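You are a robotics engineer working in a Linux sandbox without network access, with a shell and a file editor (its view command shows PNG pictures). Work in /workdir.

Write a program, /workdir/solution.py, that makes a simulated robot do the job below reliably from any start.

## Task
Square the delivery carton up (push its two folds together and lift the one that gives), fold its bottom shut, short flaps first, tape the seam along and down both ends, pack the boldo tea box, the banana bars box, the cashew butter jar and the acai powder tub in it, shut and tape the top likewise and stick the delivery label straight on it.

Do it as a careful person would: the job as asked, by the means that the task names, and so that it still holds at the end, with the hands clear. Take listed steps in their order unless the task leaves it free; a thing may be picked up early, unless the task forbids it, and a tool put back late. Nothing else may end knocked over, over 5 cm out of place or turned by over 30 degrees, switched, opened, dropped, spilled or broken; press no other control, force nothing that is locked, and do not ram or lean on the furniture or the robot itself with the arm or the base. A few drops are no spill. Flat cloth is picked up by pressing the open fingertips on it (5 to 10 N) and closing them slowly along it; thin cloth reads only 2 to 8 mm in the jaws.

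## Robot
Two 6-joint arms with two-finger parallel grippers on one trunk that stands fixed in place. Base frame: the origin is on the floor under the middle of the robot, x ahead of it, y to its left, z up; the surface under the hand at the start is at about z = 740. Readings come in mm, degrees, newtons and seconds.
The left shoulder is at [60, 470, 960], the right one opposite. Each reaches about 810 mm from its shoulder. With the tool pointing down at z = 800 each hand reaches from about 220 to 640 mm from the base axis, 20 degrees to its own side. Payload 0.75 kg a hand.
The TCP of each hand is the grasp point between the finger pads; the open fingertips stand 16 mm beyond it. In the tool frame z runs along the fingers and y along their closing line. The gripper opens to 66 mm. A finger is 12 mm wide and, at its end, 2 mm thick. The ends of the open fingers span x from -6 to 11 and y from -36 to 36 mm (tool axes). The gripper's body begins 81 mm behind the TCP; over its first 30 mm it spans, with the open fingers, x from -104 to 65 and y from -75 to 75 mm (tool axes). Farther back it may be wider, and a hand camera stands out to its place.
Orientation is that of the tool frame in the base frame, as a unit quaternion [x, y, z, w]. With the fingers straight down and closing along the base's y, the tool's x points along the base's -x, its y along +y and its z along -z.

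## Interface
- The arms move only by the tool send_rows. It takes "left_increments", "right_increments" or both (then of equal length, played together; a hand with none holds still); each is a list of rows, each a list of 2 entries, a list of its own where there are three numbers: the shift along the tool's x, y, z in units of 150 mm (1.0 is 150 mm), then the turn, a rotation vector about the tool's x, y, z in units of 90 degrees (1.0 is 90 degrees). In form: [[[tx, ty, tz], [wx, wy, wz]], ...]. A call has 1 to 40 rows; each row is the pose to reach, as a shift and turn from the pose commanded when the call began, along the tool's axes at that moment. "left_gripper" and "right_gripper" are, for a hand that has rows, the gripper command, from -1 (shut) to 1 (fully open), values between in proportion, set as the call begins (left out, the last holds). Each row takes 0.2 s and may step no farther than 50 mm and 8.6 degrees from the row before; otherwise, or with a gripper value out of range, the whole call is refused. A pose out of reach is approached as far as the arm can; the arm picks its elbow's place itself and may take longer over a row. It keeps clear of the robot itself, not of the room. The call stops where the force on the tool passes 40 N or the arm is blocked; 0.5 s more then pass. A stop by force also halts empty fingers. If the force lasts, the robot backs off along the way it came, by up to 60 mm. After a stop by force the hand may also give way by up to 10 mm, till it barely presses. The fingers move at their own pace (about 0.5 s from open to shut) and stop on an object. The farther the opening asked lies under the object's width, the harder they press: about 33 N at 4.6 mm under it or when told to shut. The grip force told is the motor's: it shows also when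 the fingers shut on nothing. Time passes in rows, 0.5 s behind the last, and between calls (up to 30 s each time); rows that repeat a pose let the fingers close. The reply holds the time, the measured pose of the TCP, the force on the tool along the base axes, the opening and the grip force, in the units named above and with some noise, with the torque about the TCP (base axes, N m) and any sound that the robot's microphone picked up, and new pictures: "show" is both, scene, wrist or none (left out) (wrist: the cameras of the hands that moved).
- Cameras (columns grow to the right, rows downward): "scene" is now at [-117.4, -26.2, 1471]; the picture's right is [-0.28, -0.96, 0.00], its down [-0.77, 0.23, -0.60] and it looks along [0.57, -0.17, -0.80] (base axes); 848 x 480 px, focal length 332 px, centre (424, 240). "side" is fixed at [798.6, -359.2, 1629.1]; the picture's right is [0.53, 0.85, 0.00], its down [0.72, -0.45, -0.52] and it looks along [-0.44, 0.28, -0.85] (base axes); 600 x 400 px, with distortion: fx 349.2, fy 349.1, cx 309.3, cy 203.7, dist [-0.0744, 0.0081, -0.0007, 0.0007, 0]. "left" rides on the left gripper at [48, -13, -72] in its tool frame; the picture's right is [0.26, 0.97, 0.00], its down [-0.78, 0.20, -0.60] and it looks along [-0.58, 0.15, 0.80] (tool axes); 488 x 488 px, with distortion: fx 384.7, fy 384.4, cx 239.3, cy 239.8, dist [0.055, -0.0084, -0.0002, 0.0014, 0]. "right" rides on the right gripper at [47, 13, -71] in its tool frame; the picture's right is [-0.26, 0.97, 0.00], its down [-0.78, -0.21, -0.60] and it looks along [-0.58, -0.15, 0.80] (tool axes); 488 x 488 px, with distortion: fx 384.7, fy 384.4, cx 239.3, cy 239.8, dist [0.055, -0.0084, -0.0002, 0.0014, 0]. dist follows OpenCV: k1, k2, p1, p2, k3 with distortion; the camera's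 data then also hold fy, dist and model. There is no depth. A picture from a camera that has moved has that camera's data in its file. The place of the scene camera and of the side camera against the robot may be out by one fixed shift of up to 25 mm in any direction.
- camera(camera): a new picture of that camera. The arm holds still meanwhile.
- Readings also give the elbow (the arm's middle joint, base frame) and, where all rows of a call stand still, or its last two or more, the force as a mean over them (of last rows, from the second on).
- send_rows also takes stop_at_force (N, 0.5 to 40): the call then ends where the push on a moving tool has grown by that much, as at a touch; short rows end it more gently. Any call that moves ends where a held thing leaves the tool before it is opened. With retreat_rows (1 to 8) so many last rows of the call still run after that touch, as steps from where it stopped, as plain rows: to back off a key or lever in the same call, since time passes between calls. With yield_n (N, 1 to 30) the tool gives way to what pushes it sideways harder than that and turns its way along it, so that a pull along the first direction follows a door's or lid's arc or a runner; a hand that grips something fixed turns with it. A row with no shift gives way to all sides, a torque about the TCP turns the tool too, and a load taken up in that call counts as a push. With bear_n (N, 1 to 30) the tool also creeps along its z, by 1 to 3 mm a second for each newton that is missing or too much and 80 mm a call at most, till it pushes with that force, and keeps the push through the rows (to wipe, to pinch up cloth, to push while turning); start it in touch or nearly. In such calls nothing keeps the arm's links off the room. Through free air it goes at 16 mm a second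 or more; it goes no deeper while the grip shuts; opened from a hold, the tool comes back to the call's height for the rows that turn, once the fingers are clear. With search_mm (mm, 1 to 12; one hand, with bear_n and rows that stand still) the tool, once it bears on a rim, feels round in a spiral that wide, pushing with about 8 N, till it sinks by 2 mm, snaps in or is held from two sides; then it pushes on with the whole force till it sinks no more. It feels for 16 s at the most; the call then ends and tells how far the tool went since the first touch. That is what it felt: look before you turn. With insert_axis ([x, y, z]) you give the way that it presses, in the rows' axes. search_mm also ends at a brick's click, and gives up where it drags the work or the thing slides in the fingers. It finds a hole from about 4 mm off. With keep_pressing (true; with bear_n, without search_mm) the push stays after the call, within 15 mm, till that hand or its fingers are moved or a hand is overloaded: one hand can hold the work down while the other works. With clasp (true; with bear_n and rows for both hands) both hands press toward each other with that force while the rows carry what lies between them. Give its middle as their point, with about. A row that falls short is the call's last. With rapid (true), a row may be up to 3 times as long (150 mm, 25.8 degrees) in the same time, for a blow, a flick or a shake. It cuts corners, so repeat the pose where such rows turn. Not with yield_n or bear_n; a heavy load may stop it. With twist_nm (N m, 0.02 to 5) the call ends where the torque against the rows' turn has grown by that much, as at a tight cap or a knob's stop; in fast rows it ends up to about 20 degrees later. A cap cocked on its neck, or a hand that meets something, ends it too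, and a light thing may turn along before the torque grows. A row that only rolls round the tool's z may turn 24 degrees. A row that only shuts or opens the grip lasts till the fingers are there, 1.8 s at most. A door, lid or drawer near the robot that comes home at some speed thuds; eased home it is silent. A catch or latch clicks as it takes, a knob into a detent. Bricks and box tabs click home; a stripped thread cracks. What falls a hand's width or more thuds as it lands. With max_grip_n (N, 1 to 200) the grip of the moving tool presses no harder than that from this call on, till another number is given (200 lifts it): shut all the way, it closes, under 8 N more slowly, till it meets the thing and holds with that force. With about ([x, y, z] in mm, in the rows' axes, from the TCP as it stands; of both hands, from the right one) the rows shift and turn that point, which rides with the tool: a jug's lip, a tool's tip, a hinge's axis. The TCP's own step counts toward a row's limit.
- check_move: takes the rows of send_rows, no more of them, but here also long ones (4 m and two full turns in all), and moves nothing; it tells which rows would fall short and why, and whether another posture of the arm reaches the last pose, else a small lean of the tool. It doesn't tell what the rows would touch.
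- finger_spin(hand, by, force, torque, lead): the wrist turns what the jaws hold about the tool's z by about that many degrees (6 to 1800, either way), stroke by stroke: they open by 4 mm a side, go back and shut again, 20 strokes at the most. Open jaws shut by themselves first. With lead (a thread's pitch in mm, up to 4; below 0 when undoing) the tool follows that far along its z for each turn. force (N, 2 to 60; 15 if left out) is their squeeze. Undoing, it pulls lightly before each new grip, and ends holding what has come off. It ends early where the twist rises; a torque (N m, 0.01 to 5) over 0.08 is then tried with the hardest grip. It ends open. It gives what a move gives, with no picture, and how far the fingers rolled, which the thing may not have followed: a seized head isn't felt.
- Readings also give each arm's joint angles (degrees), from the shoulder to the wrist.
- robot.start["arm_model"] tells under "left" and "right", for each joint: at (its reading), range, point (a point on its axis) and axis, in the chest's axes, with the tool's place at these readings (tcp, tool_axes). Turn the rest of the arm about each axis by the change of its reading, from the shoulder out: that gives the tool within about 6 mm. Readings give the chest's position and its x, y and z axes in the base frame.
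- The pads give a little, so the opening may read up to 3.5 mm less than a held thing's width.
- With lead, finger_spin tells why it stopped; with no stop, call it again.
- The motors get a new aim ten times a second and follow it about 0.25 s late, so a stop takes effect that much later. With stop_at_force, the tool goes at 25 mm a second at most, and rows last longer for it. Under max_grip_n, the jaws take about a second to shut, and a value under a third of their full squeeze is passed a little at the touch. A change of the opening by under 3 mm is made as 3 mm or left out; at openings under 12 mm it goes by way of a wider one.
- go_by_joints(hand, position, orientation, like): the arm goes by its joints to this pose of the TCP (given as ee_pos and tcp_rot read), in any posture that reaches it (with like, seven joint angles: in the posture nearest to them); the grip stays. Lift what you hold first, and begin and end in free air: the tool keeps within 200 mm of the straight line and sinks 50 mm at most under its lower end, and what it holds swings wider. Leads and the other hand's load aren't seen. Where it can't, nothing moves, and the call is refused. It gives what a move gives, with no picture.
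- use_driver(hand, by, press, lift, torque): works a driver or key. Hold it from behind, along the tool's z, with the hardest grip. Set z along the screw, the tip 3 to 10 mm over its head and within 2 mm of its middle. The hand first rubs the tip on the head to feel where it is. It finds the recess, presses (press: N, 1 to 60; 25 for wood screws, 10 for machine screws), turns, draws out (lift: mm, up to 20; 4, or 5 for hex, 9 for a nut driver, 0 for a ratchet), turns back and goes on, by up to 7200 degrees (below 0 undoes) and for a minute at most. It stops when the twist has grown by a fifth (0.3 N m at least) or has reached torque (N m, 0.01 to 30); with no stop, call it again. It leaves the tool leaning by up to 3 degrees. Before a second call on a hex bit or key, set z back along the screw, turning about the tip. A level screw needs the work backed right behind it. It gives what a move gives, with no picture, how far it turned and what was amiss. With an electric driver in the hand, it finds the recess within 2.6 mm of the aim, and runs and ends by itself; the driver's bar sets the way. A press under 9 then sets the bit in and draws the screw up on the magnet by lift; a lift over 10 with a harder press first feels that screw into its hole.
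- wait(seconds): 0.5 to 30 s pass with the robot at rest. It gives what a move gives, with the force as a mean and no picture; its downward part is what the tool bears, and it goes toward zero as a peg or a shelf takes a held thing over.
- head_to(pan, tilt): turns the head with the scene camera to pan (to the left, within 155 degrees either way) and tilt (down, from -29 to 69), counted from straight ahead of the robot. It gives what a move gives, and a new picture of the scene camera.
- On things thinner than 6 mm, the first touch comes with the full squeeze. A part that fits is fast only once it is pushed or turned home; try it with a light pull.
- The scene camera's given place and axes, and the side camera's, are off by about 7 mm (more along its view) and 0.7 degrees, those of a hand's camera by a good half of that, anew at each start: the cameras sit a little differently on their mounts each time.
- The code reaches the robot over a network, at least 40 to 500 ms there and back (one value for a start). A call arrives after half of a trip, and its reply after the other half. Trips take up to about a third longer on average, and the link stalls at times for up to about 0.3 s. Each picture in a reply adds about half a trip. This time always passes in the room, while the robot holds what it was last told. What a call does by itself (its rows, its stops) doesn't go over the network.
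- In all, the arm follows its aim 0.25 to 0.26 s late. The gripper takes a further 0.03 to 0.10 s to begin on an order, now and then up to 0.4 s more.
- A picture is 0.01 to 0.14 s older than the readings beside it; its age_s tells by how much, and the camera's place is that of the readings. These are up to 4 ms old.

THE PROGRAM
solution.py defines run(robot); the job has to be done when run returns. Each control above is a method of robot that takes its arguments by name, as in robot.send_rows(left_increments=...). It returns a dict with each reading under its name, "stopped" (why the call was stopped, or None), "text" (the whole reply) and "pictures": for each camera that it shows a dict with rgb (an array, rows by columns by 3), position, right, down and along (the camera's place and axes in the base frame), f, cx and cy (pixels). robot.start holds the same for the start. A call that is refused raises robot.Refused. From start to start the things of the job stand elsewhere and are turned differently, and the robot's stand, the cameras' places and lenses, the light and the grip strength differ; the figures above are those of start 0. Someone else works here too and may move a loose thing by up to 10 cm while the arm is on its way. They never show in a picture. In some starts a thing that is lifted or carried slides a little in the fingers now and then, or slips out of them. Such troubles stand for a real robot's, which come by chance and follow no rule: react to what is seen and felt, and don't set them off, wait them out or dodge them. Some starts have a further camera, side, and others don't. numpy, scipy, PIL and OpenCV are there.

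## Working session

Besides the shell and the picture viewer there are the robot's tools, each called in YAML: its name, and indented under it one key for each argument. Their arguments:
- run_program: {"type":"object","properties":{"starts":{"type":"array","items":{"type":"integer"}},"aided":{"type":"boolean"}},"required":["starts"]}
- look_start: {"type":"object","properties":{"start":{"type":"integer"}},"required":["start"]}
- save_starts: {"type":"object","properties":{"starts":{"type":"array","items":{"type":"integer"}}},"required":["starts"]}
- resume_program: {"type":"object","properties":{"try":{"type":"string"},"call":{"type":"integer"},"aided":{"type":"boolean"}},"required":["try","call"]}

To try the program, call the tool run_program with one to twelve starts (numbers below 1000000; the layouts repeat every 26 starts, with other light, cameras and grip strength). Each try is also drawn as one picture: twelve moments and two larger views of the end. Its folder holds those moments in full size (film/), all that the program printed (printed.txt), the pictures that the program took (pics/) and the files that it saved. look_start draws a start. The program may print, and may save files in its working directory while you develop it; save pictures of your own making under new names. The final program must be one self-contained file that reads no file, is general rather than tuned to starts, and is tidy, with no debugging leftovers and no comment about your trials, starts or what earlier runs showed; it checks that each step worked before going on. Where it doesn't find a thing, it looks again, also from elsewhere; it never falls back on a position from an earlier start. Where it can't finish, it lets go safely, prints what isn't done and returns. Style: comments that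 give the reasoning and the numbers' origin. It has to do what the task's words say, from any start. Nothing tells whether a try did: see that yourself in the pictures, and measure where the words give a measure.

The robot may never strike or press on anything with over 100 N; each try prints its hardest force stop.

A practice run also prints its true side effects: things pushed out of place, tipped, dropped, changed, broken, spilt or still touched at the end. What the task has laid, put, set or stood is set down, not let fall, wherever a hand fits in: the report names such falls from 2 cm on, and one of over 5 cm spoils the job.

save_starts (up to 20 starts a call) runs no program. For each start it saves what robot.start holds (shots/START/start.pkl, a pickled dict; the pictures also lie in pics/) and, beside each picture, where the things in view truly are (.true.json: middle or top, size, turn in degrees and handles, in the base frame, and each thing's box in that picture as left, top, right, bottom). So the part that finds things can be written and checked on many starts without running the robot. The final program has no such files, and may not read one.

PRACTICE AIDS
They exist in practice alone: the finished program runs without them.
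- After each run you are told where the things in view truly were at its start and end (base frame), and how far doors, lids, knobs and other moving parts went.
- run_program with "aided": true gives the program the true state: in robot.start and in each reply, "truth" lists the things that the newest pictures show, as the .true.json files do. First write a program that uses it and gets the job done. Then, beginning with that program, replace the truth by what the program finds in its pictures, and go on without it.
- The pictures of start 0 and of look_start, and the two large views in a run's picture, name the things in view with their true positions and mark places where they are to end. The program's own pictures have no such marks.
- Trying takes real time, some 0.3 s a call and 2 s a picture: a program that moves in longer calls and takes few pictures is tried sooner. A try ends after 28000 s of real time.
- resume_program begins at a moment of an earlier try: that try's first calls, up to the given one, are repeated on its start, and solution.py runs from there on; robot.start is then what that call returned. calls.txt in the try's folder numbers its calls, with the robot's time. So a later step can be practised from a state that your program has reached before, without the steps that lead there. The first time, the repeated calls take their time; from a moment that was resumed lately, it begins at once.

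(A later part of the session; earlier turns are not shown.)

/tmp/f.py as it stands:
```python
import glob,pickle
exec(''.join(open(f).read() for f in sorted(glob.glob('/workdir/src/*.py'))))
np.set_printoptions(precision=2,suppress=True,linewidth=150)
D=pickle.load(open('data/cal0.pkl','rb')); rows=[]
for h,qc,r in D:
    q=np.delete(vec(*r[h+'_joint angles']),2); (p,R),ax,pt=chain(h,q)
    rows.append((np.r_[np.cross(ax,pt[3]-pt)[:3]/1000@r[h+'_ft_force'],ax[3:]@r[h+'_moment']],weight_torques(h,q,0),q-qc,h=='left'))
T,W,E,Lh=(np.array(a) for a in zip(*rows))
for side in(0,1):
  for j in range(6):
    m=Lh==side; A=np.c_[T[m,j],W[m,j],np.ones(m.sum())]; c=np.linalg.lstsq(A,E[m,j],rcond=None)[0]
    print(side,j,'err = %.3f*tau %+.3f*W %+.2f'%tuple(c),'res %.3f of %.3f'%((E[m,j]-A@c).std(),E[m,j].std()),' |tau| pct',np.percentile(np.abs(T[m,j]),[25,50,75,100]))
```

```bash
cd /workdir && for f in sq e19 fl f2 f3; do echo "#### $f"; cat dev/$f.py; done
```

```text
#### sq
def true_flat():
    a=vec(*TRUTH['delivery carton left wall']['pivot']); b=vec(*TRUTH['delivery carton back wall']['pivot']); e=unit((b-a)*[1,1,0]); C=a-e*40; C[2]=740
    return C,e
def square(rig,C,e):
    n=np.cross(Z,e); rig.boxes['carton']=[(C+75*e+6*Z,np.column_stack([e,n,Z]),vec(185,126,6))]
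    P=lambda s,z:C+e*s+Z*z
    def F(a,lean,ds=0,dz=0):
        y=-e*cos(lean)+Z*sin(lean)
        return tip_at(P(111+150*cos(a)+ds,2.8+150*sin(a)+dz)+26*y,leaning(-e,lean))
    L=rig.choose('left',[[tip_at(P(s,z),leaning(rot_z(y)@e,44,r)) for s,z in((-125,40),(-120,1),(-112,1))] for y in(0,10,20,30,-10) for r in(0,180)],0,('table','carton'))
    RL=L[0][1]
    rig.travel(left=L,right=rig.choose('right',[[F(2,42,15,35),F(2,42),F(45,36),F(85,0)]],50,('table','carton')),grip=dict(left=0,right=50))
    rig.move(left=L[1:3],right=[F(2,42,7),F(2,42)],pace=[15,4])
    rig.move(left=[L[2]]*4,right=[F(a,42) for a in(2,2,6,16)],pace=6,push=dict(left=e*28,right=-e*28),show='scene'); tsum(rig.now)
    if TRUTH['delivery carton left wall']['now']<10 and not DRY: raise Trouble('flat')
    for As,f in((((30,40),(45,36)),14),(((60,30),(80,20)),6)):
        u=-e*cos(As[1][0]*.4)-Z*sin(As[1][0]*.4)
        rig.move(left=[L[2]]*len(As),right=[F(*a) for a in As],pace=18,push=dict(left=e*f,right=u*f))
    rig.go('right',F(85,0,0,2),pace=8,push=-8*Z)
    rig.go('left',[tip_at(P(-140,40),RL),tip_at(P(-200,130),RL),tip_at(P(-270,200),RL)])
    rig.boxes['carton']=carton_boxes(P(0,78.5),np.column_stack([e,Z,-n]))
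#### e19
def true_flat():
    a=vec(*TRUTH['delivery carton left wall']['pivot']); b=vec(*TRUTH['delivery carton back wall']['pivot']); e=unit((b-a)*[1,1,0]); C=a-e*40; C[2]=740
    return C,e
def square(rig,C,e):
    n=np.cross(Z,e); rig.boxes['carton']=[(C+75*e+6*Z,np.column_stack([e,n,Z]),vec(185,126,6))]
    P=lambda s,z:C+e*s+Z*z
    def F(a,lean,ds=0,dz=0):
        y=-e*cos(lean)+Z*sin(lean)
        return tip_at(P(111+150*cos(a)+ds,2.8+150*sin(a)+dz)+26*y,leaning(-e,lean))
    L=rig.choose('left',[[tip_at(P(s,z),leaning(rot_z(y)@e,44,r)) for s,z in((-125,40),(-120,1),(-112,1))] for y in(0,10,20,30,-10) for r in(0,180)],0,('table','carton'))
    RL=L[0][1]
    rig.travel(left=L,right=rig.choose('right',[[F(2,42,15,35),F(2,42),F(45,36),F(85,0)]],50,('table','carton')),grip=dict(left=0,right=50))
    rig.move(left=L[1:3],right=[F(2,42,7),F(2,42)],pace=[15,4])
    rig.move(left=[L[2]]*4,right=[F(a,42) for a in(2,2,6,16)],pace=6,push=dict(left=e*28,right=-e*28),show='scene'); tsum(rig.now)
    if TRUTH['delivery carton left wall']['now']<10 and not DRY: raise Trouble('flat')
    for As,f in((((30,40),(45,36)),14),(((60,30),(80,20)),6)):
        u=-e*cos(As[1][0]*.4)-Z*sin(As[1][0]*.4)
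        rig.move(left=[L[2]]*len(As),right=[F(*a) for a in As],pace=18,push=dict(left=e*f,right=u*f))
    rig.go('right',F(85,0,0,2),pace=8,push=-8*Z)
    rig.go('left',[tip_at(P(-140,40),RL),tip_at(P(-200,130),RL),tip_at(P(-270,200),RL)])
    rig.boxes['carton']=carton_boxes(P(0,78.5),np.column_stack([e,Z,-n]))
def run(robot):
    rig,m=begin(robot)
    t=TRUTH['acai powder tub']; g=vec(*t['centre'])+Z*10; d=vec(598,-30,g[2])
    w=rig.choose('right',[[(p,leaning(rot_z(a)@X,l,r)) for p in(g+60*Z,g,g+20*Z,d+20*Z,d,d+70*Z)] for l in(40,45,50) for a in(40,25) for r in(90,-90)],66,('acai powder tub','table','leaflet'))
    rig.travel(right=w); rig.go('right',w[1],pace=25); rig.grip(right=0,force=24,rows=6); rig.go('right',w[2:5],pace=30); rig.grip(right=66); rig.go('right',w[5]); t['centre']=d-10*Z; true_room(rig)
    C,e=true_flat(); c=C+75*e; d=vec(430,-160,740)-75*Y; D=tool(-Z,X)
    goto(rig,'right',tip_at(c+40*Z,D)); rig.go('right',[tip_at(c+10*Z,D),tip_at(d+10*Z,rot_z(2)@D)],pace=12,push=-10*Z); rig.go('right',tip_at(d+150*Z-100*Y,D),show='scene')
    C,e=(vec(430,-160,740),-Y) if DRY else true_flat(); log(C,e); square(rig,C,e); save('held',rig,C=C,e=e); n=np.cross(Z,e); C=C+e*4
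    P=lambda s,z:C+e*s+Z*z
    V=lambda a,dz=0:tip_at(P(107-26+150*cos(a),5+150*sin(a)+dz),leaning(-e,0))
    rig.go('right',[V(a) for a in (90,100,115,128)],pace=15,push=-6*Z,show='scene'); tsum(rig.now); rep(rig,'right')
    rig.call('wait',seconds=20)
    rig.go('right',[V(115),V(100),V(90)],pace=12,push=-4*Z,show='scene'); tsum(rig.now)
    rig.go('right',[V(90,10),V(90,50)],pace=[2,20],show='scene'); tsum(rig.now)
    rig.call('wait',seconds=5); tsum(rig.call('camera',camera='scene'))
    save('square',rig)
    C,e=(C,e) if DRY else true_front(); n=np.cross(Z,e); a=90 if DRY else TRUTH['delivery carton left wall']['now']
    M=P(75*cos(a),78.5); A=np.column_stack([e,Z,-n]); rig.boxes['carton']=carton_boxes(M,A)
    g=P(75*cos(a),5.2+150*sin(a))-n*84
    ways=[]
    for az in(20,10,0,30):
        for up in(Z,-Z):
            R=tool(rot_z(az)@n-0.1*Z,up); w=[tip_at(g-n*55,tool(rot_z(az)@n-0.4*Z,up)),tip_at(g,R)]
            for t,yaw,z in((0,0,110),(30,0,165),(60,-20,175),(95,-45,165),(95,-90,155),(92,-90,127)):
                T=rot_z(yaw)@turn(-e*t); w.append(tip_at(vec(*(M[:2]+(vec(420,-170)-M[:2])*t/92),740+z)+T@(g-M),T@R))
            ways.append(w)
    w=rig.choose('right',ways,40,('carton',))
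    rig.travel(right=w,grip=dict(right=40),show='scene'); rig.go('right',w[1],pace=20); rig.grip(right=0,rows=4); rep(rig,'right')
    for k in range(2,8):
        rig.go('right',w[k],pace=25 if k<7 else 10,show='scene'); tsum(rig.now)
    rig.grip(right=40); rig.go('right',shifted(w[-1],80*Z),show='scene'); tsum(rig.now)
    save('flipped',rig)
#### fl
def true_stand(end='bottom',old=None):
    if DRY: return old
    T=TRUTH; f,b=(vec(*T['delivery carton %s %s flap'%(w,end)]['pivot']) for w in('front','back'))
    e=unit(vec(*T['delivery carton back %s flap'%end]['axis'])*[1,1,0]); e=e*np.sign(e[0])
    return (f+b)/2-Z*50.5,np.column_stack([e,np.cross(Z,e),Z])
def flap_frame(M,A,quarter,a):
    """hinge, and axes (outer normal, along the hinge, toward the free edge)"""
    wall=A@rot_z(90*quarter); long=quarter%2
    return M+wall@vec((SHORT if long else LONG)/2,0,HIGH/2-BOARD*(1-long)),wall@rot_y(-a)
def set_boxes(rig,M,A,angles,far=(0,0)):
    rig.boxes['carton']=[b for k,b in enumerate(carton_boxes(M,A,far=far)) if k%3!=1]
    for q,a in enumerate(angles):
        H,F=flap_frame(M,A,q,a); rig.boxes['flap%d'%q]=[(H+F@vec(BOARD,0,FLAP)/2,F,vec(BOARD,(LONG if q%2 else SHORT)-2*SLOT,FLAP)/2)]
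def fold(rig,hand,M,A,quarter,pinch,upto,along=0,leans=(0,10,-10,20,-20),r=55,opening=30,start=0,keep=False,end=0):
    ways=[]; A2=np.arange(pinch,upto,18.)[1:].tolist()+[upto]
    for lean,last in itertools.product(leans,(8,-8)):
        for roll in(1,-1):
            def at(a,b,gap,lean,up=0):
                H,F=flap_frame(M,A,quarter,a); G=flap_frame(M,A,quarter,b)[1]
                R=tool(G@vec(0,sin(lean),-cos(lean)),roll*G[:,0])
                return tip_at(H+F@vec(BOARD,along,r)-G[:,0]*gap/2+up*Z,R)
            k=lambda a:np.clip((95-a)/(95-pinch),0,1)
            ways.append([at(0,12*(pinch>0),3.5,lean,45)]+[at(a,a+6*(pinch>0),3.5,lean) for a in np.linspace(0,pinch,4)]+[at(pinch,pinch*.8,opening,lean)]+[at(a,pinch*.8*k(a)+end*(1-k(a)),opening,lean if keep else lean*k(a)+last*(1-k(a))) for a in A2])
    w=rig.choose(hand,ways,opening,('flap%d'%quarter,)+(('flap0','flap2','flap3') if quarter%2 else ()),least=-7)
    rig.travel(**{hand:w},grip={hand:opening}); rig.go(hand,w[1],pace=20)
    if pinch:
        rig.grip(**{hand:0},rows=3)
        rig.go(hand,w[2:5],pace=10,show='scene'); rep(rig,hand); tsum(rig.now)
        rig.grip(**{hand:opening},rows=2)
    rig.go(hand,w[5:],pace=10,show='scene'); rep(rig,hand); tsum(rig.now)
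    return w
def lift(rig,hand,by=80,**k):
    rig.go(hand,shifted(rig.arms[hand].aim,by*Z),pace=20,**k)
def hook_ways(M,A,quarter,upto,along=0,leans=(0,8,-8,16,-16),end=10,start=0,r_end=54):
    ways=[]
    for lean in leans:
        for roll in(1,-1):
            def at(a,out=0,down=0):
                H,F=flap_frame(M,A,quarter,a); b=np.interp(a,(48,95),(25,end)); G=flap_frame(M,A,quarter,b)[1]
                p=H+F@vec(BOARD,along,FLAP-down)-flap_frame(M,A,quarter,max(a,48))[1]@vec(0,0,FLAP-np.interp(a,(80,110),(54,r_end)))+G[:,0]*2
                return tip_at(p+out*flap_frame(M,A,quarter,0)[1][:,0],tool(G@vec(0,sin(lean),-cos(lean)),roll*G[:,0]))
            ways.append([at(start,15,-35),at(start,15),at(start)]+[at(a,0,np.interp(a,(0,25,50),(5,4,0))) for a in np.r_[np.arange(start+3,upto,15.),upto]])
    return ways
def ang(name): return 0 if DRY else TRUTH['delivery carton %s flap'%name]['now']
def vee_ways(M,A,quarter,along,upto=92,start=0,leans=(45,52,38),yaws=(0,12,-12),opening=56,r0=62):
    ways=[]; inward=-flap_frame(M,A,quarter,0)[1][:,0]
    for lean,yaw,roll in itertools.product(leans,yaws,(0,180)):
        R=leaning(rot_z(yaw)@inward,lean); end=(opening+2)*cos(lean)*cos(yaw)-BOARD-1
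        def at(a,off=0):
            H,F=flap_frame(M,A,quarter,a)
            return tip_at(H+F@vec(BOARD+1+off,along,min(r0,(end+4.5*cos(a))/max(sin(a),.1)))-R[:,1]*(opening/2+1),R@rot_z(roll))
        ways.append([at(start,25)]+[at(a) for a in np.linspace(start,upto,7)])
    return ways
def pinch_ways(M,A,quarter,pinch,upto,along=0,leans=(0,10,-10,20,-20),r=55,r_end=None,opening=30,keep=False,end=0):
    ways=[]; A2=np.linspace(pinch,upto,7)[1:]
    for lean,last,roll in itertools.product(leans,(4,-4),(1,-1)):
        def at(a,b,gap,lean,up=0):
            H,F=flap_frame(M,A,quarter,a); G=flap_frame(M,A,quarter,b)[1]
            return tip_at(H+F@vec(BOARD,along,np.interp(a,(50,90),(r,r_end or r)))-G[:,0]*gap/2+up*Z,tool(G@vec(0,sin(lean),-cos(lean)),roll*G[:,0]))
        k=lambda a:np.clip((95-a)/(95-pinch),0,1)
        ways.append([at(0,12*(pinch>0),3.5,lean,45)]+[at(a,a+6*(pinch>0),3.5,lean) for a in np.linspace(0,pinch,4)]+[at(pinch,pinch*.8,opening,lean)]+[at(a,pinch*.8*k(a)+end*(1-k(a)),opening,lean if keep else lean*k(a)+last*(1-k(a))) for a in A2])
    return ways
def step(rig,tag,need=None,**k):
    rig.move(show='scene',**k); rep(rig,*[h for h in HANDS if h in k],tag=tag); tsum(rig.now)
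    if DRY: log('   apart',tag,round(rig.gauge('left',None,[n for n in rig.boxes if n!='platform'])(rig.arms['left'].q)),rig.arms['left'].q.round())
    if need and not DRY and ang(need[0])<need[1]: raise Trouble('stop '+tag)
#### f2
def overfold(rig,C,e):
    n=np.cross(Z,e); C=C+e*4; P=lambda s,z:C+e*s+Z*z
    V=lambda a,dz=0:tip_at(P(107-26+150*cos(a),5+150*sin(a)+dz),leaning(-e,0))
    rig.go('right',[V(a) for a in (90,100,115,128,135)],pace=15,push=-6*Z,show='scene'); tsum(rig.now); rep(rig,'right')
    rig.call('wait',seconds=10)
    rig.go('right',[V(120),V(105),V(90)],pace=12,push=-4*Z)
    rig.go('right',[V(90,10),V(90,50)],pace=[2,20],show='scene'); tsum(rig.now)
def flip(rig):
    C,e=(vec(425,-167,740),-Y) if DRY else true_front(); n=np.cross(Z,e); a=87 if DRY else TRUTH['delivery carton left wall']['now']
    P=lambda s,z:C+e*s+Z*z
    M=P(75*cos(a),78.5); A=np.column_stack([e,Z,-n]); rig.boxes['carton']=carton_boxes(M,A)
    g=P(75*cos(a),5.2+150*sin(a))-n*84; ways=[]
    for az in(20,10,0,30):
        for up in(Z,-Z):
            R=tool(rot_z(az)@n-0.1*Z,up); w=[tip_at(g-n*55,tool(rot_z(az)@n-0.4*Z,up)),tip_at(g,R)]
            for t,yaw,z in((0,0,110),(30,0,165),(60,-20,175),(90,-55,165),(90,-112,155),(89,-112,126)):
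                T=rot_z(yaw)@turn(-e*t); w.append(tip_at(vec(*(M[:2]+(vec(435,-125)-M[:2])*t/90),740+z)+T@(g-M),T@R))
            ways.append(w)
    w=rig.choose('right',ways,40,('carton',))
    rig.travel(right=w,grip=dict(right=40)); rig.go('right',w[1],pace=20); rig.grip(right=0,rows=4)
    rig.go('right',w[2:],pace=[25]*5+[8])
    rig.grip(right=40); rig.go('right',shifted(w[-1],80*Z),show='scene'); tsum(rig.now)
    return true_stand(old=(vec(442,-122,866),rot_z(-19)))
def astride_ways(M,A,opening=45,leans=(45,52,38,60)):
    ways=[]
    for lean,roll in itertools.product(leans,(90,-90)):
        R=leaning(A[:,0],lean,roll); Rb=turn(A[:,0]*-8)@R
        def short(a,r,off=0,out=9):
            H,F=flap_frame(M,A,2,a); return tip_at(H+F@vec(BOARD+4+off,0,r)+A[:,1]*(SHORT/2+BOARD+out-opening/2),R if a<70 else Rb)
        def long(a,off=0,up=0):
            H,F=flap_frame(M,A,1,a); return tip_at(H+F@vec(BOARD/2+off,0,54)-A[:,0]*85-A[:,1]*opening/2+Z*4,R)
        ways.append([short(0,-15,25,-30),short(0,-15,2,-30),short(0,-15,12,-30),short(0,58,12)]+[short(a,r) for a,r in((0,58),(15,58),(30,56),(48,52),(65,46),(80,40))]+[short(98,38,0,2),long(0,2)]+[long(a) for a in(15,30,45,60,75,90)])
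    return ways
def far_ways(M,A,opening=44,deep=47):
    ways=[]
    for y,tilt,lean,roll in itertools.product((30,20,38),(15,22,8),(0,8),(0,180)):
        H=flap_frame(M,A,0,0)[0]
        def at(x,z,t,l):
            R=turn(A[:,0]*t)@leaning(A[:,0],l); return tip_at(H+A@vec(x,y,z)+R[:,1]*(opening/2+2),R@rot_z(roll))
        ways.append([at(20,95,35,lean+8),at(16,58,30,lean+5),at(3,58,30,lean+5),at(-18,54,26,lean),at(-33,42,22,lean),at(-36,22,tilt,lean),at(-36,0,tilt,0),at(-38,-15,tilt,0),at(-41,-deep,tilt,0)])
    return ways
def shorts(rig,S):
    set_boxes(rig,*S,(0,0,0,0)); e=S[1][:,0]
    L=rig.choose('left',astride_ways(*S),45,('flap0','flap1','flap2','flap3','carton','right'))
    R=rig.choose('right',far_ways(*S),44,('flap0','carton','left'),least=0)
    rig.travel(left=L,right=R,grip=dict(left=45,right=44))
    rig.move(left=L[1],right=R[1],pace=20)
    step(rig,'a',('left bottom',25),right=R[2:5],left=[L[1]]*3,pace=10,push=dict(right=-8*e,left=8*e))
    step(rig,'a2',('left bottom',80),right=R[5:7],left=[L[1]]*2,pace=10,push=dict(right=-6*Z))
    step(rig,'b',('left bottom',120),right=R[7:],left=L[2:4],pace=15)
    step(rig,'c',('right bottom',15),left=L[4:8],right=[R[-1]]*4,pace=10,push=dict(right=-7*e-6*Z,left=11*e))
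    step(rig,'d',('right bottom',84),left=L[8:11],right=[R[-1]]*3,pace=10,push=dict(left=-8*Z,right=-6*Z))
    rig.call('wait',seconds=4)
    rig.go('right',R[7:2:-1]+[R[0]],pace=20,show='scene'); tsum(rig.now)
    S=true_stand(old=S); set_boxes(rig,*S,(80,0,90,0))
    return S,L
def longs(rig,S,L):
    L=astride_ways(*S)[1][6:]
    n=S[1][:,1]
    R=rig.choose('right',vee_ways(*S,3,-72,90,r0=62,opening=52),52,('flap3','flap2','flap0','carton','left'))
    rig.travel(right=R,grip=dict(right=52))
    step(rig,'e',('back bottom',15),right=R[1:4],left=[L[4]]*3,pace=10,push=dict(right=10*n,left=-7*n))
    step(rig,'e2',('back bottom',35),right=R[4:6],left=[L[4]]*2,pace=10,push=dict(right=5*n-8*Z,left=-3*n))
    step(rig,'f',('back bottom',80),right=R[6:],left=[L[4]]*2,pace=10,push=dict(right=-14*Z))
    save('three',rig,S=S)
    rig.go('left',L[5],pace=20)
    step(rig,'g',('front bottom',15),left=L[6:9],right=[R[-1]]*3,pace=10,push=dict(left=-10*n,right=6*n-14*Z))
    step(rig,'h',('front bottom',80),left=L[9:],right=[R[-1]]*3,pace=10,push=dict(left=-16*Z,right=-10*Z))
    rig.go('right',shifted(R[-1],-60*R[-1][1][:,2]),show='scene'); tsum(rig.now); S=true_stand(old=S); set_boxes(rig,*S,(90,)*4)
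    return S
#### f3
def left_ways(M,A):
    O=M+Z*HIGH/2; ways=[]
    for lean,yaw,flip in itertools.product((55,48,62),(15,25,5),(0,180)):
        def at(p,side,roll=0,tilt=0):
            R=rot_x(-tilt)@leaning(rot_z(-yaw)@X,lean,90); c=np.sign(R[1,1])*(R@rot_z(roll))[:,1]
            return tip_at(O+A@(p-side*c*33),A@R@rot_z(roll+flip))
        y=SHORT/2+BOARD+7-66*cos(yaw)
        def short(a,r,off=0,roll=0,tilt=0,dy=0): return at(vec(-LONG/2,y+dy,-BOARD)+rot_y(a)@vec(-BOARD-4-off,0,r),-1,roll,tilt)
        def long(a,r,along,roll,off=3): return at(vec(along,SHORT/2,0)+rot_x(a)@vec(0,BOARD+off,r),1,roll)
        ways.append(short_way(short)+[short(92,46,0,r) for r in(30,45,60,72,84)]+[long(45,62,-20,55),long(55,60,-30,25),long(72,58,-38,10),long(90,56,-40,0,4)]+[long(65,58,-45,0),long(35,60,-50,0,8),short(88,40,dy=3),short(100,38,tilt=9,dy=-4)])
    return ways
def right_ways(M,A):
    O=M+Z*HIGH/2; ways=[]
    for tilt,lean in itertools.product((20,12,26),(8,0)):
        def short(a,r,off=0):
            return tip_at(O+A@(vec(LONG/2,14,-BOARD)+rot_y(-a)@vec(BOARD+2+off,0,r)),A@rot_x(tilt+10*cos(a))@leaning(X,lean*cos(a),0))
        hold=lambda y,t,z=0:tip_at(O+A@vec(LONG/2-48,y,z),A@rot_x(t)@leaning(X,0,0))
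        ways.append(short_way(short)+[hold(14,20,50),hold(0,20,100)])
    return ways
def brace_ways(M,A):
    O=M+Z*HIGH/2; ways=[]
    for tilt,flip in itertools.product((3,8),(0,180)):
        R=rot_x(tilt)@leaning(Y,0,flip)
        def short(a,r,up=0,out=6): return tip_at(O+A@(vec(LONG/2,-SHORT/2-BOARD-out+33,up-BOARD-33*sin(tilt))+rot_y(-a)@vec(BOARD+3*cos(a),0,r)),A@R)
        ways.append([short(50,52,65),short(50,52,10),short(70,50),short(90,48),short(93,48,0,1)])
    return ways
def short_way(short): return [short(0,56,25),short(0,56,10)]+[short(a,r) for a,r in((0,56),(15,56),(30,56),(48,54),(65,52),(80,50),(92,48))]
def shut(rig,S,end):
    M,A=S; e,n=A[:,0],A[:,1]; far=(90,90) if end=='top' else(0,0); set_boxes(rig,*S,(0,)*4,far); skip=('flap0','flap1','flap2','flap3','carton'); ways=[]
    near='left ' if end=='top' else 'right '
    L=rig.choose('left',left_ways(*S),66,skip+('right',))
    R=rig.choose('right',right_ways(*S),0,('flap0','left')); log('mount',A.T@-R[0][1][:,0])
    rig.travel(left=L,right=R,grip=dict(left=66,right=0)); rig.move(left=L[1],right=R[1],pace=20); rig.settle(*HANDS)
    step(rig,'a',(near+end,10),left=L[2:5],right=R[2:5],pace=10,push=dict(left=3*e,right=-3*e))
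    step(rig,'a2',(near+end,50),left=L[5:7],right=R[5:7],pace=10,push=dict(left=3*e-5*Z,right=-3*e-5*Z))
    step(rig,'b',(near+end,75),left=L[7:9],right=R[7:9],pace=10,push=dict(left=-7*Z,right=-8*Z))
    rig.go('right',R[9:],pace=20); S=true_stand(end,S); set_boxes(rig,*S,(50,0,90,0),far)
    R=rig.choose('right',brace_ways(*S),66,('flap0','flap3','carton')); rig.travel(right=R,grip=dict(right=66))
    step(rig,'b2',right=R[1:],pace=[20,10,10,10],push=dict(right=-8*Z))
    step(rig,'c',left=L[9:11],pace=10,push=dict(left=-7*Z-3*n))
    step(rig,'d',('front '+end,25),left=L[11:14],pace=10,push=dict(left=-9*Z-5*n))
    step(rig,'f',left=L[14:16],pace=10,push=dict(left=-7*Z-5*n))
    step(rig,'f2',('front '+end,75),left=L[16:18],pace=10,push=dict(left=-18*Z-1*n))
    step(rig,'g',left=L[18:],pace=15)
    step(rig,'g2',right=R[::-1],pace=25)
    S=true_stand(end,S); set_boxes(rig,*S,(85,40,85,0),far)
    R=rig.choose('right',vee_ways(*S,3,-60,90,r0=62,opening=52),52,('flap3','flap2','flap0','carton','left'))
    rig.travel(right=R,grip=dict(right=52))
    step(rig,'h',right=R[1:4],left=[L[-1]]*3,pace=10,push=dict(right=5*n,left=-4*n-10*Z))
    step(rig,'i',right=R[4:6],left=[L[-1]]*2,pace=10,push=dict(right=5*n-8*Z,left=-3*n-10*Z))
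    step(rig,'j',right=R[6:],left=[L[-1]]*2,pace=10,push=dict(right=-18*Z))
    step(rig,'k',left=[shifted(L[-1],A@vec(-10,10,20)),shifted(L[-1],A@vec(-70,10,70))],pace=20)
    step(rig,'l',right=shifted(R[-1],-90*R[-1][1][:,2]),pace=20); S=true_stand(end,S); set_boxes(rig,*S,(85,45,85,45),far)
    return S
```

```bash
cd /workdir && for f in tp e26 e27 e29 e28 t2 e34 e30 pk e32; do echo "#### $f"; cat dev/$f.py; done
```

```text
#### tp
def hold_ways(M,A,along=-85,leans=(45,52,38),opening=54):
    top=M+Z*(HIGH/2+BOARD/2+4)+A[:,0]*along
    return [[tip_at(top+Z*z,leaning(A[:,0],l,r)) for z in(75,50,0)] for l in leans for r in(90,)]
def take_gun(rig):
    g,G=GUN0; R=G@GUN_TO_TOOL
    w=rig.choose('right',[[(g+Z*z,R) for z in(90,0)]],45,('table',)); rig.travel(right=w,grip=dict(right=45)); rig.settle('right')
    rig.go('right',w[1],pace=20); rig.grip(right=0); rig.arms['right'].load=.35; rig.held['right']=gun_spheres()
    rig.go('right',[(g+20*Z,R),(g+150*Z,R)],pace=[6,25])
def G(S,along,z,h,y=0):
    M,A=S; return gunpose(M+A@vec(along,y,HIGH/2+BOARD/2+z),-A[:,0],h)
def gun_true(rig):
    t=TRUTH['green tape gun']; p,R=rig.pose('right'); Gm=R@GUN_TO_TOOL; c,h=vec(*t['centre']),vec(*t['handles'][0])
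    d=Gm.T@(c-h); twist=atan2(d[1],np.hypot(d[0],d[2]))-atan2(18,93); droop=atan2(-d[2],d[0]); A=Gm@rot_y(droop)@rot_z(twist)
    return c+A@vec(140.5,-49.5,0),twist,droop,A
def carton_true(end='bottom'):
    T=TRUTH; g=lambda w,k='pivot':vec(*T['delivery carton %s %s flap'%(w,end)][k])
    e=unit(g('back','axis')); e=e*np.sign(e[0]); n=g('front')-g('back'); n=unit(n-e*(n@e)); n=n*np.sign(np.cross(e,n)[2])
    return (g('front')+g('back'))/2+BOARD/2*Z,np.column_stack([e,n,np.cross(e,n)])
END=['bottom']
def gstep(rig,tag,cams=(),show='scene',**k):
    rig.move(show=show,**k)
    if DRY: return
    T=list(rig.now['truth'])
    for c in cams: T+=rig.call('camera',camera=c)['truth']
    O,A=carton_true(END[0]); r,tw,dr,_=gun_true(rig); p,R=rig.pose('right'); r0=p+R@GUN_TO_TOOL@ROLLER; pa,Ra=rig.arms['right'].aim
    log(tag,'#%d'%CALLS[0],'aim',I(A.T@(pa+Ra@GUN_TO_TOOL@ROLLER-O)),'hand',I(A.T@(r0-O)),'true',I(A.T@(r-O)),'tw %.0f dr %.0f'%(tw,dr),'F',I(A.T@rig.now['right_ft_force']),'Mz %.2f'%(R[:,2]@rig.now['right_moment']),'o',rig.opening('right'),'| C',I(O),I(turn_of(A)),'Lmiss',I(A.T@rig.miss('left')),'flaps',I([ang('front '+END[0]),ang('back '+END[0])]))
    for t in T:
        if 'tape' in t['name'] and 'gun' not in t['name']: log('   TAPE',t)
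def GF(S,along,z,h,fa=0,fz=0):
    p,R=G(S,along,z,h); e=S[1][:,0]; F=fa*e+fz*Z; A=R@GUN_TO_TOOL
    m=(np.cross(A@ROLLER,F)+np.cross(A@vec(65,18,0),3.4*Z))@A[:,2]/1000
    return p+1.3*fa*e+.8*fz*Z,turn(A[:,2]*9*m)@R
def put_gun(rig):
    g,G=GUN0; R=G@GUN_TO_TOOL
    w=Way([(g+Z*z,R) for z in(60,1)],posture('right',(g+Z*60,R))); rig.travel(right=w); rig.settle('right')
    rig.go('right',w[1],pace=12); rig.arms['right'].load=0; rig.held['right']=np.zeros((0,5)); rig.grip(right=45); rig.go('right',(g+90*Z,R))
    rig.boxes['gun']=gun_boxes(g,G)
#### e26
def run(robot):
    rig,m=begin(robot,1800); S=m['S']; rig.held['right']=gun_spheres(); E=LONG/2+BOARD+13; e=S[1][:,0]; L=rig.arms['left'].aim
    h=95; gstep(rig,"h",right=G(S,E+15,-55,h),pace=3)
    for k,f in enumerate((8,14,20,26)):
        gstep(rig,'h%d f%d'%(h,f),right=[G(S,E-4,-58+k*2,h),G(S,E-4,-55+k*2,h)],pace=8,push=dict(right=-f*e))
        if 'rip' in rig.now['text'].replace('grip',''): break
    f+=6
    for z in(-40,-25,-10): gstep(rig,'z%d'%z,right=G(S,E-4,z,h),pace=5,push=dict(right=-f*e+2*Z))
    gstep(rig,'edge',('side',),right=[G(S,E-4,2,h),G(S,E-8,11,h)],pace=4,push=dict(right=-f*e*.7))
    gstep(rig,'on',right=[G(S,110,14,105),G(S,100,12,100)],pace=5,push=dict(right=-3*Z-8*e))
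    for al in(80,55,30): gstep(rig,'top',right=G(S,al,11,100),pace=8,push=dict(right=-10*Z))
    rig.call('camera',camera='side')
    save('half',rig,S=S)
#### e27
def run(robot):
    rig,m=begin(robot,1800); S=m['S']; E=LONG/2+BOARD+13; e=S[1][:,0]
    lift(rig,'left',70)
    L=rig.choose('left',[[tip_at(S[0]+Z*(HIGH/2+BOARD/2+4+z)-e*25,leaning(rot_z(-y)@e,l,90)) for z in(75,50,0)] for y in(10,20,30) for l in(45,52)],54,('flap0','flap1','flap2','flap3','carton'))
    rig.travel(left=L,grip=dict(left=60)); rig.settle('left')
    step(rig,'hold',('front bottom',80),left=L[1:],pace=10,push=dict(left=-26*Z))
    take_gun(rig); S=true_stand(old=S); set_boxes(rig,*S,(90,)*4)
    w=Way([G(S,E+15,-52,93)],posture('right',G(S,E+15,-52,93),-1))
    rig.travel(right=w); rig.settle('right'); gstep(rig,'ready',right=w[0])
    save('gun',rig,S=S)
    h=95
    for k,f in enumerate((8,14,20,26)):
        gstep(rig,'h%d f%d'%(h,f),right=[G(S,E-4,-58+k*2,h),G(S,E-4,-55+k*2,h)],pace=8,push=dict(right=-f*e))
        if 'rip' in rig.now['text'].replace('grip',''): break
    f+=6
    for z in(-40,-25,-10): gstep(rig,'z%d'%z,right=G(S,E-4,z,h),pace=5,push=dict(right=-f*e+2*Z))
    gstep(rig,'edge',('side',),right=[G(S,E-4,2,h),G(S,E-8,11,h)],pace=4,push=dict(right=-f*e*.7))
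    gstep(rig,'on',right=[G(S,110,14,105),G(S,100,12,100)],pace=5,push=dict(right=-3*Z-8*e))
    for al in(80,55,30): gstep(rig,'top',right=G(S,al,11,100),pace=8,push=dict(right=-10*Z))
    rig.call('camera',camera='side')
    save('half',rig,S=S)
#### e29
def run(robot):
    rig,m=begin(robot,1800); S=m['S']; rig.held['right']=gun_spheres(); E=LONG/2+BOARD; e,n=S[1][:,0],S[1][:,1]; f=4.8
    gstep(rig,'wall',right=[GF(S,E+13,-58,93),GF(S,E+13,-58,91,-f)],pace=8)
    gstep(rig,'up',right=GF(S,E+13,-5,91,-f),pace=8)
    gstep(rig,'edge',right=[GF(S,E+13*cos(a),13*sin(a),91,-f*cos(a),-f*sin(a)) for a in(0,30,60,90)],pace=5)
    gstep(rig,'top',right=GF(S,50,13,95,0,-8),pace=10)
    L=lambda al,z,y:tip_at(S[0]+Z*(HIGH/2+BOARD/2+4+z)+e*al,leaning(rot_z(-y)@e,52,90))
    gstep(rig,'slide',right=GF(S,-20,13,95,0,-8),left=L(-100,0,0),pace=10,push=dict(left=-16*Z))
    gstep(rig,'top',right=GF(S,-75,13,95,0,-10),pace=10)
    save('end',rig,S=S)
    for z in(4,10):
        gstep(rig,'Lup',left=L(-100,z,0),pace=10)
        if ang('back bottom')<86: return
    gstep(rig,'Rup',('side',),right=GF(S,-75,22,95),pace=10)
#### e28
def run(robot):
    rig,m=begin(robot,1800); S=m['S']; rig.held['right']=gun_spheres(); E=LONG/2+BOARD; e,n=S[1][:,0],S[1][:,1]; f=5.5
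    lift(rig,'left',30); goto(rig,'left',tip_at(S[0]+Z*110-e*50+n*130,leaning(rot_z(-60)@e,50,90)))
    gstep(rig,'top',right=[GF(S,a,13,np.interp(a,(-100,-60),(28,95)),-1,-f) for a in np.linspace(-60,-100,7)],pace=25)
    L=rig.choose('left',[[tip_at(S[0]+Z*(HIGH/2+BOARD/2+4+z)-e*a+n*b,leaning(rot_z(-y)@e,l,90)) for z in(30,0)] for b in(15,28) for a in(25,10,0) for y in(50,60,70) for l in(45,52,58)],66,('flap0','flap1','flap2','flap3','carton'))
    rig.travel(left=L); step(rig,'brace',left=L[1],pace=10,push=dict(left=-24*Z))
    save('end',rig,S=S)
    gstep(rig,'edge',right=[GF(S,-E,13,26,-1,-4),GF(S,-E-12,11,24,-1),GF(S,-E-18,0,22),GF(S,-E-16,-8,22,0,-1)],pace=6)
    gstep(rig,'press',right=GF(S,-E-13,-9,22,f,-1),pace=6)
    for z in(-25,-55): gstep(rig,'down',right=GF(S,-E-13,z,22,f,-1),pace=6)
    save('down',rig,S=S)
    if not DRY and gun_true(rig)[0][2]>890: return
    for h,d in((42,0),(50,0),(58,0),(66,0),(66,12),(66,25),(80,30)):
        b=vec(9.5*-cos(h)+30.5*sin(h),9.5*sin(h)+30.5*cos(h))
        gstep(rig,'cut%d'%h,right=GF(S,-E-b[0],-55-d,h,3),pace=6)
        if 'snap' in rig.now['text']: break
    gstep(rig,'away',('side',),right=[GF(S,-E-50,-70,h),GF(S,-E-50,60,h)],pace=15)
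#### t2
FL=('flap0','flap1','flap2','flap3','carton')
def tape(rig,S,end):
    END[0]=end; E=LONG/2+BOARD; e,n=S[1][:,0],S[1][:,1]; far=(90,90) if end=='top' else(0,0)
    Lp=lambda al,z,y,l,b=0:tip_at(S[0]+Z*(HIGH/2+BOARD/2+4+z)+e*al+n*b,leaning(rot_z(-y)@e,l,90))
    take_gun(rig)
    L=rig.choose('left',[[Lp(-25,75,y,l),Lp(-25,55,y,l),Lp(-25,0,y,l)] for y in(15,25,5) for l in(52,58,45)],66,FL)
    rig.travel(left=L,grip=dict(left=66)); rig.go('left',L[1]); rig.settle('left')
    step(rig,'hold',('front '+end,80),left=L[2],pace=10,push=dict(left=-26*Z))
    S=true_stand(end,S); set_boxes(rig,*S,(90,)*4,far); e,n=S[1][:,0],S[1][:,1]; f=4.8
    w=Way([G(S,E+28,-55,93)],posture('right',G(S,E+28,-55,93),-1)); rig.travel(right=w); rig.settle('right')
    def gs(tag,**k):
        gstep(rig,tag,**k)
        if DRY: log(tag,round(rig.gauge('right',22,FL)(rig.arms['right'].q)),rig.arms['right'].q.round())
    gs('wall',right=[GF(S,E+13,-58,93),GF(S,E+13,-58,91,-f)],pace=8)
    gs('up',right=GF(S,E+13,-5,91,-f),pace=8)
    gs('edge',right=[GF(S,E+13*cos(a),13*sin(a),91,-f*cos(a),-f*sin(a)) for a in(0,30,60,90)],pace=5)
    gs('top',right=[GF(S,95,13,95,0,-10),GF(S,50,13,97,0,-14)],pace=10)
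    gs('Lup',left=L[1],pace=15); goto(rig,'left',Lp(-50,60,60,45,130))
    gs('top',right=GF(S,-70,13,99,0,-14),pace=12); f=5.5; H=34
    gs('top',right=[GF(S,a,13,np.interp(a,(-100,-70),(H+4,95)),-1,-f) for a in np.linspace(-70,-100,7)],pace=25)
    L=rig.choose('left',[[Lp(-a,z,y,l,b) for z in(30,0)] for b in(15,28) for a in(25,10,0) for y in(50,60,70) for l in(45,52,58)],66,FL)
    rig.travel(left=L); step(rig,'brace',left=L[1],pace=10,push=dict(left=-24*Z))
    gs('edge',right=[GF(S,-E,13,H+3,-1,-4),GF(S,-E-12,11,H+2,-1),GF(S,-E-18,0,H),GF(S,-E-16,-8,H,0,-1)],pace=6)
    gs('press',right=GF(S,-E-13,-9,H,f,-1),pace=6)
    if not DRY and gun_true(rig)[0][2]>S[0][2]+58: raise Trouble('on top')
    gs('down',right=GF(S,-E-13,-55,H,f,-1),pace=6)
    for h,d in((50,0),(58,0),(66,0),(66,12),(80,15)):
        b=vec(9.5*-cos(h)+30.5*sin(h),9.5*sin(h)+30.5*cos(h))
        gs('cut%d'%h,right=GF(S,-E-b[0],-55-d,h,3),pace=6)
        if 'snap' in rig.now['text']: break
    gs('away',right=[GF(S,-E-50,-55,h),GF(S,-E-50,60,h)],pace=15)
    rig.go('left',[L[0],shifted(L[0],150*n+80*Z)]); put_gun(rig)
    return S
#### e34
def run(robot):
    rig,m=begin(robot,1800); S=m['S']; rig.boxes.pop('gun')
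    S=tape(rig,S,'top'); save('taped',rig,S=S)
    if DRY: return
    c=vec(*TRUTH['delivery label']['centre'])
    view(rig,'left',c+vec(-150,60,130),c)
    view(rig,'left',c+vec(-190,90,20),c)
    view(rig,'right',vec(520,-280,1000),vec(700,-260,840))
#### e30
def clasp_ways(side,path,c=12):
    ways=[]
    for t0,t1,d0,d1,roll in itertools.product((15,),(20,),(0,-12,12,-24,24),(0,-12,12,-24,24),(0,180)):
        w=[]
        for M,A,u,off in path:
            d=np.interp(u,(0,1),(d0,d1)); t=np.interp(u,(0,1),(t0,-t1)); B=A@rot_z(90-90*side)
            line=B@vec(cos(45+d),sin(45+d),0); R=turn(line*t)@tool(np.cross(line,B[:,2]),line)@rot_z(roll)
            w.append(tip_at(M+B@vec(-LONG/2-BOARD+33*cos(45+d),SHORT/2+BOARD-33*sin(45+d),-c)-off*R[:,2],R))
        ways.append(w)
    return ways
def turn_over(rig,S,goal,az):
    M,A=S; az0=atan2(A[1,0],A[0,0]); end=vec(*goal,TABLE+BOARD+HIGH/2)
    for sense in(1,-1):
        def at(u,z,off=0):
            p=M+(end-M)*u; p[2]=z
            return p,rot_y(180*u*sense)@rot_z(az0+(-az-az0)*u),u,off
        path=[at(0,M[2],45),at(0,M[2]),at(0,M[2]+25)]+[at(u,955) for u in np.linspace(.1,1,7)]+[at(1,end[2]+25),at(1,end[2]),at(1,end[2],45)]
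        try: W={h:rig.choose(h,clasp_ways(s,path),66,('carton','flap0','flap1','flap2','flap3','left','right')) for h,s in(('left',1),('right',-1))}; break
        except Trouble: pass
    L,R=W['left'],W['right']; rig.travel(left=L,right=R,grip=dict(left=66,right=66)); rig.settle(*HANDS)
    rig.move(left=L[1],right=R[1],pace=10)
    for a,b,pace in((1,2,8),(2,3,8),(3,5,25),(5,7,25),(7,10,25),(10,11,25),(11,12,6)):
        n=unit(L[b-1][0]-R[b-1][0]); f=dict(left=-14*n,right=14*n)
        step(rig,'k%d'%a,left=L[a:b],right=R[a:b],pace=pace,push=f); log('   aim',I(path[b-1][0]))
        if not DRY and a==2 and TRUTH['delivery carton inside']['top'][2]<925: return
    rig.move(left=L[11],right=R[11]); step(rig,'off',left=L[12],right=R[12],pace=10)
    return end,rot_z(az)
def run(robot):
    rig,m=begin(robot,1800); S=m['S']
    S=turn_over(rig,S,(450,-220),35); save('up',rig,S=S)
#### pk
NAMES={'tea':'boldo tea box','banana':'banana bars box','jar':'cashew butter jar','tub':'acai powder tub'}
def true_good(k):
    t=TRUTH[NAMES[k]]; return vec(*t['centre']),rot_z(t['yaw']),vec(*t['size'])
def steer(rig,S,goal,az,r=36):
    M,A=S; az0=atan2(A[1,0],A[0,0]); ways=[]
    for side,lean,roll in itertools.product((-1,1),(0,15,-15),(90,-90)):
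        def at(u,z):
            B=rot_z(az0+(az-az0)*u); return tip_at(M+(vec(*goal,M[2])-M)*u+B@vec(0,side*(SHORT+BOARD)/2,HIGH/2+r+z),B@leaning(X,lean,roll))
        ways.append([at(0,100-r),at(0,0)]+[at(u,3) for u in(.25,.5,.75,1)]+[at(1,100-r)])
    w=rig.choose('right',ways,36,('flap1','flap3'))
    rig.travel(right=w,grip=dict(right=36)); rig.go('right',w[1],pace=20); rig.grip(right=0,rows=4)
    step(rig,'steer',right=w[2:-1],pace=12); rig.grip(right=36); step(rig,'let',right=w[-1])
    return true_stand('top',(vec(*goal,M[2]),rot_z(az)))
def transfer(rig,k,spot,yaws):
    c,A,size=true_good(k); d=vec(*spot,c[2]); g=Z*(size[2]/2-min(28,size[2]-16)); ways=[]
    for lean,yaw,roll in itertools.product((45,35,55,20,62),yaws,(-90,90)):
        for a in(range(-90,31,15) if size[0]==size[1] else(0,180)):
            R=leaning(rot_z(a)@(X if size[0]==size[1] else A[:,0]),lean,roll); R2=leaning(rot_z(yaw)@X,lean,roll)
            ways.append([tip_at(c+g+Z*z,R) for z in(70,0,95)]+[tip_at(d+g+Z*z,R2) for z in(95,15,1,70)])
    w=rig.choose('left',ways,66,(NAMES[k],))
    rig.travel(left=w,grip=dict(left=66)); rig.settle('left'); rig.go('left',w[1],pace=20); rig.grip(left=0,force=24,rows=6); rep(rig,'left',tag=k)
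    rig.go('left',w[2:6],pace=[25,35,25,6]); rig.grip(left=66); rig.go('left',[w[6],shifted(w[6],vec(0,200,80))],show='scene')
    if DRY: TRUTH[NAMES[k]].update(centre=d,yaw=atan2(*w[6][1][1::-1,2]))
    log('  put',*true_good(k)[:1],TRUTH[NAMES[k]]['yaw']); true_room(rig)
PACK={'tea':(20,20,13,8,16,-42,16),'banana':(16,20,6,15,12,34,16),'jar':(17,0,22,0,0,-4,-37),'tub':(22,0,22,0,0,-4,37)}
def pack(rig,k,S):
    M,A=S; c,B,(l,w,h)=true_good(k); deep,off,lean,pitch,tilt,edge,y=PACK[k]; s=np.sign(edge); floor=vec(M[0],M[1],749); ways=[]
    if l==w: end=tip_at(floor+A@vec(edge,y,h-deep),A@leaning(Y*np.sign(y),lean,-90)); U=[rot_z(a)@X for a in range(0,100,20)]
    else:
        T=rot_x(pitch)@rot_y(-tilt*s); end=tip_at(floor+A@(vec(edge,y-50,0)+T@vec(s*w/2,50+off,h-deep)),A@T@leaning(Y,lean,-90)); U=[B[:,0],-B[:,0]]
    W=rig.choose('right',[[tip_at(c+u*off+Z*(h/2-deep+z),leaning(u,lean,-90)) for z in(60,0,100)] for u in U],66,(NAMES[k],))
    rig.travel(right=W,grip=dict(right=66)); rig.settle('right'); rig.go('right',W[1],pace=20); rig.grip(right=0,force=24,rows=6); rep(rig,'right',tag=k)
    del rig.boxes[NAMES[k]]; p,R=W[1]
    rig.held['right']=np.array([(*R.T@(c+B@vec(x,0,0)-p),36,0) for x in((0,) if l==w else(-25,25))]); rig.arms['right'].load=.1
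    rig.go('right',W[2],pace=25)
    keep=rig.held['right']; rig.held['right']=keep[:0]; W=rig.choose('right',[[shifted(end,Z*z) for z in(205,50,0)]],w+10,least=-8); rig.held['right']=keep
    rig.travel(right=W); rig.go('right',W[1],pace=25); rig.settle('right'); step(rig,'in',right=W[2],pace=10); log('   ',TRUTH[NAMES[k]])
    rig.held['right']=keep[:0]; rig.arms['right'].load=0
    rig.grip(right=w+10); step(rig,'out',right=[W[1],W[0]],pace=[15,35],); 
    if not DRY:
        rig.call('camera',camera='right'); S=true_stand('top')
        for j in PACK:
            t=TRUTH[NAMES[j]]; log('   ',j,I(S[1].T@(vec(*t['centre'])-S[0])),round(wrap(t['yaw']-atan2(*S[1][1::-1,0])-90,180)),t['tilt'])
            if j==k: break
    set_boxes(rig,*S,(0,)*4,(90,90)); return S
#### e32
def run(robot):
    rig,m=begin(robot,1800); S=true_stand('top',m['S']); set_boxes(rig,*S,(0,)*4,(90,90)); true_room(rig)
    rig.go('left',shifted(rig.arms['left'].aim,vec(0,200,100)))
    S=steer(rig,S,(430,-240),-30); set_boxes(rig,*S,(0,)*4,(90,90)); save('steered',rig,S=S)
    for k in PACK:
        if k!='tub': transfer(rig,k,(370,0),(-90,-100,-80,-60))
        else:
            c,_,_=true_good(k); g=c+10*Z; d=vec(400,0,g[2])
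            w=rig.choose('right',[[(p,leaning(rot_z(a+b)@X,l,r)) for p,b in((g+60*Z,0),(g,0),(g+120*Z-50*X,0),(d+120*Z,20),(d,20),(d+70*Z,20))] for l in(35,40,45,50) for a in(40,25,55) for r in(90,-90)],66,('acai powder tub','table','leaflet'))
            rig.travel(right=w,grip=dict(right=66)); rig.go('right',w[1],pace=25); rig.grip(right=0,force=24,rows=6); rig.go('right',w[2:5],pace=25); rig.grip(right=66); rig.go('right',w[5],show='both')
            if DRY: TRUTH[NAMES[k]]['centre']=d-10*Z
            true_room(rig)
        for j in PACK:
            if j==k: break
            rig.boxes.pop(NAMES[j],None)
        S=pack(rig,k,S); save(k,rig,S=S)
```

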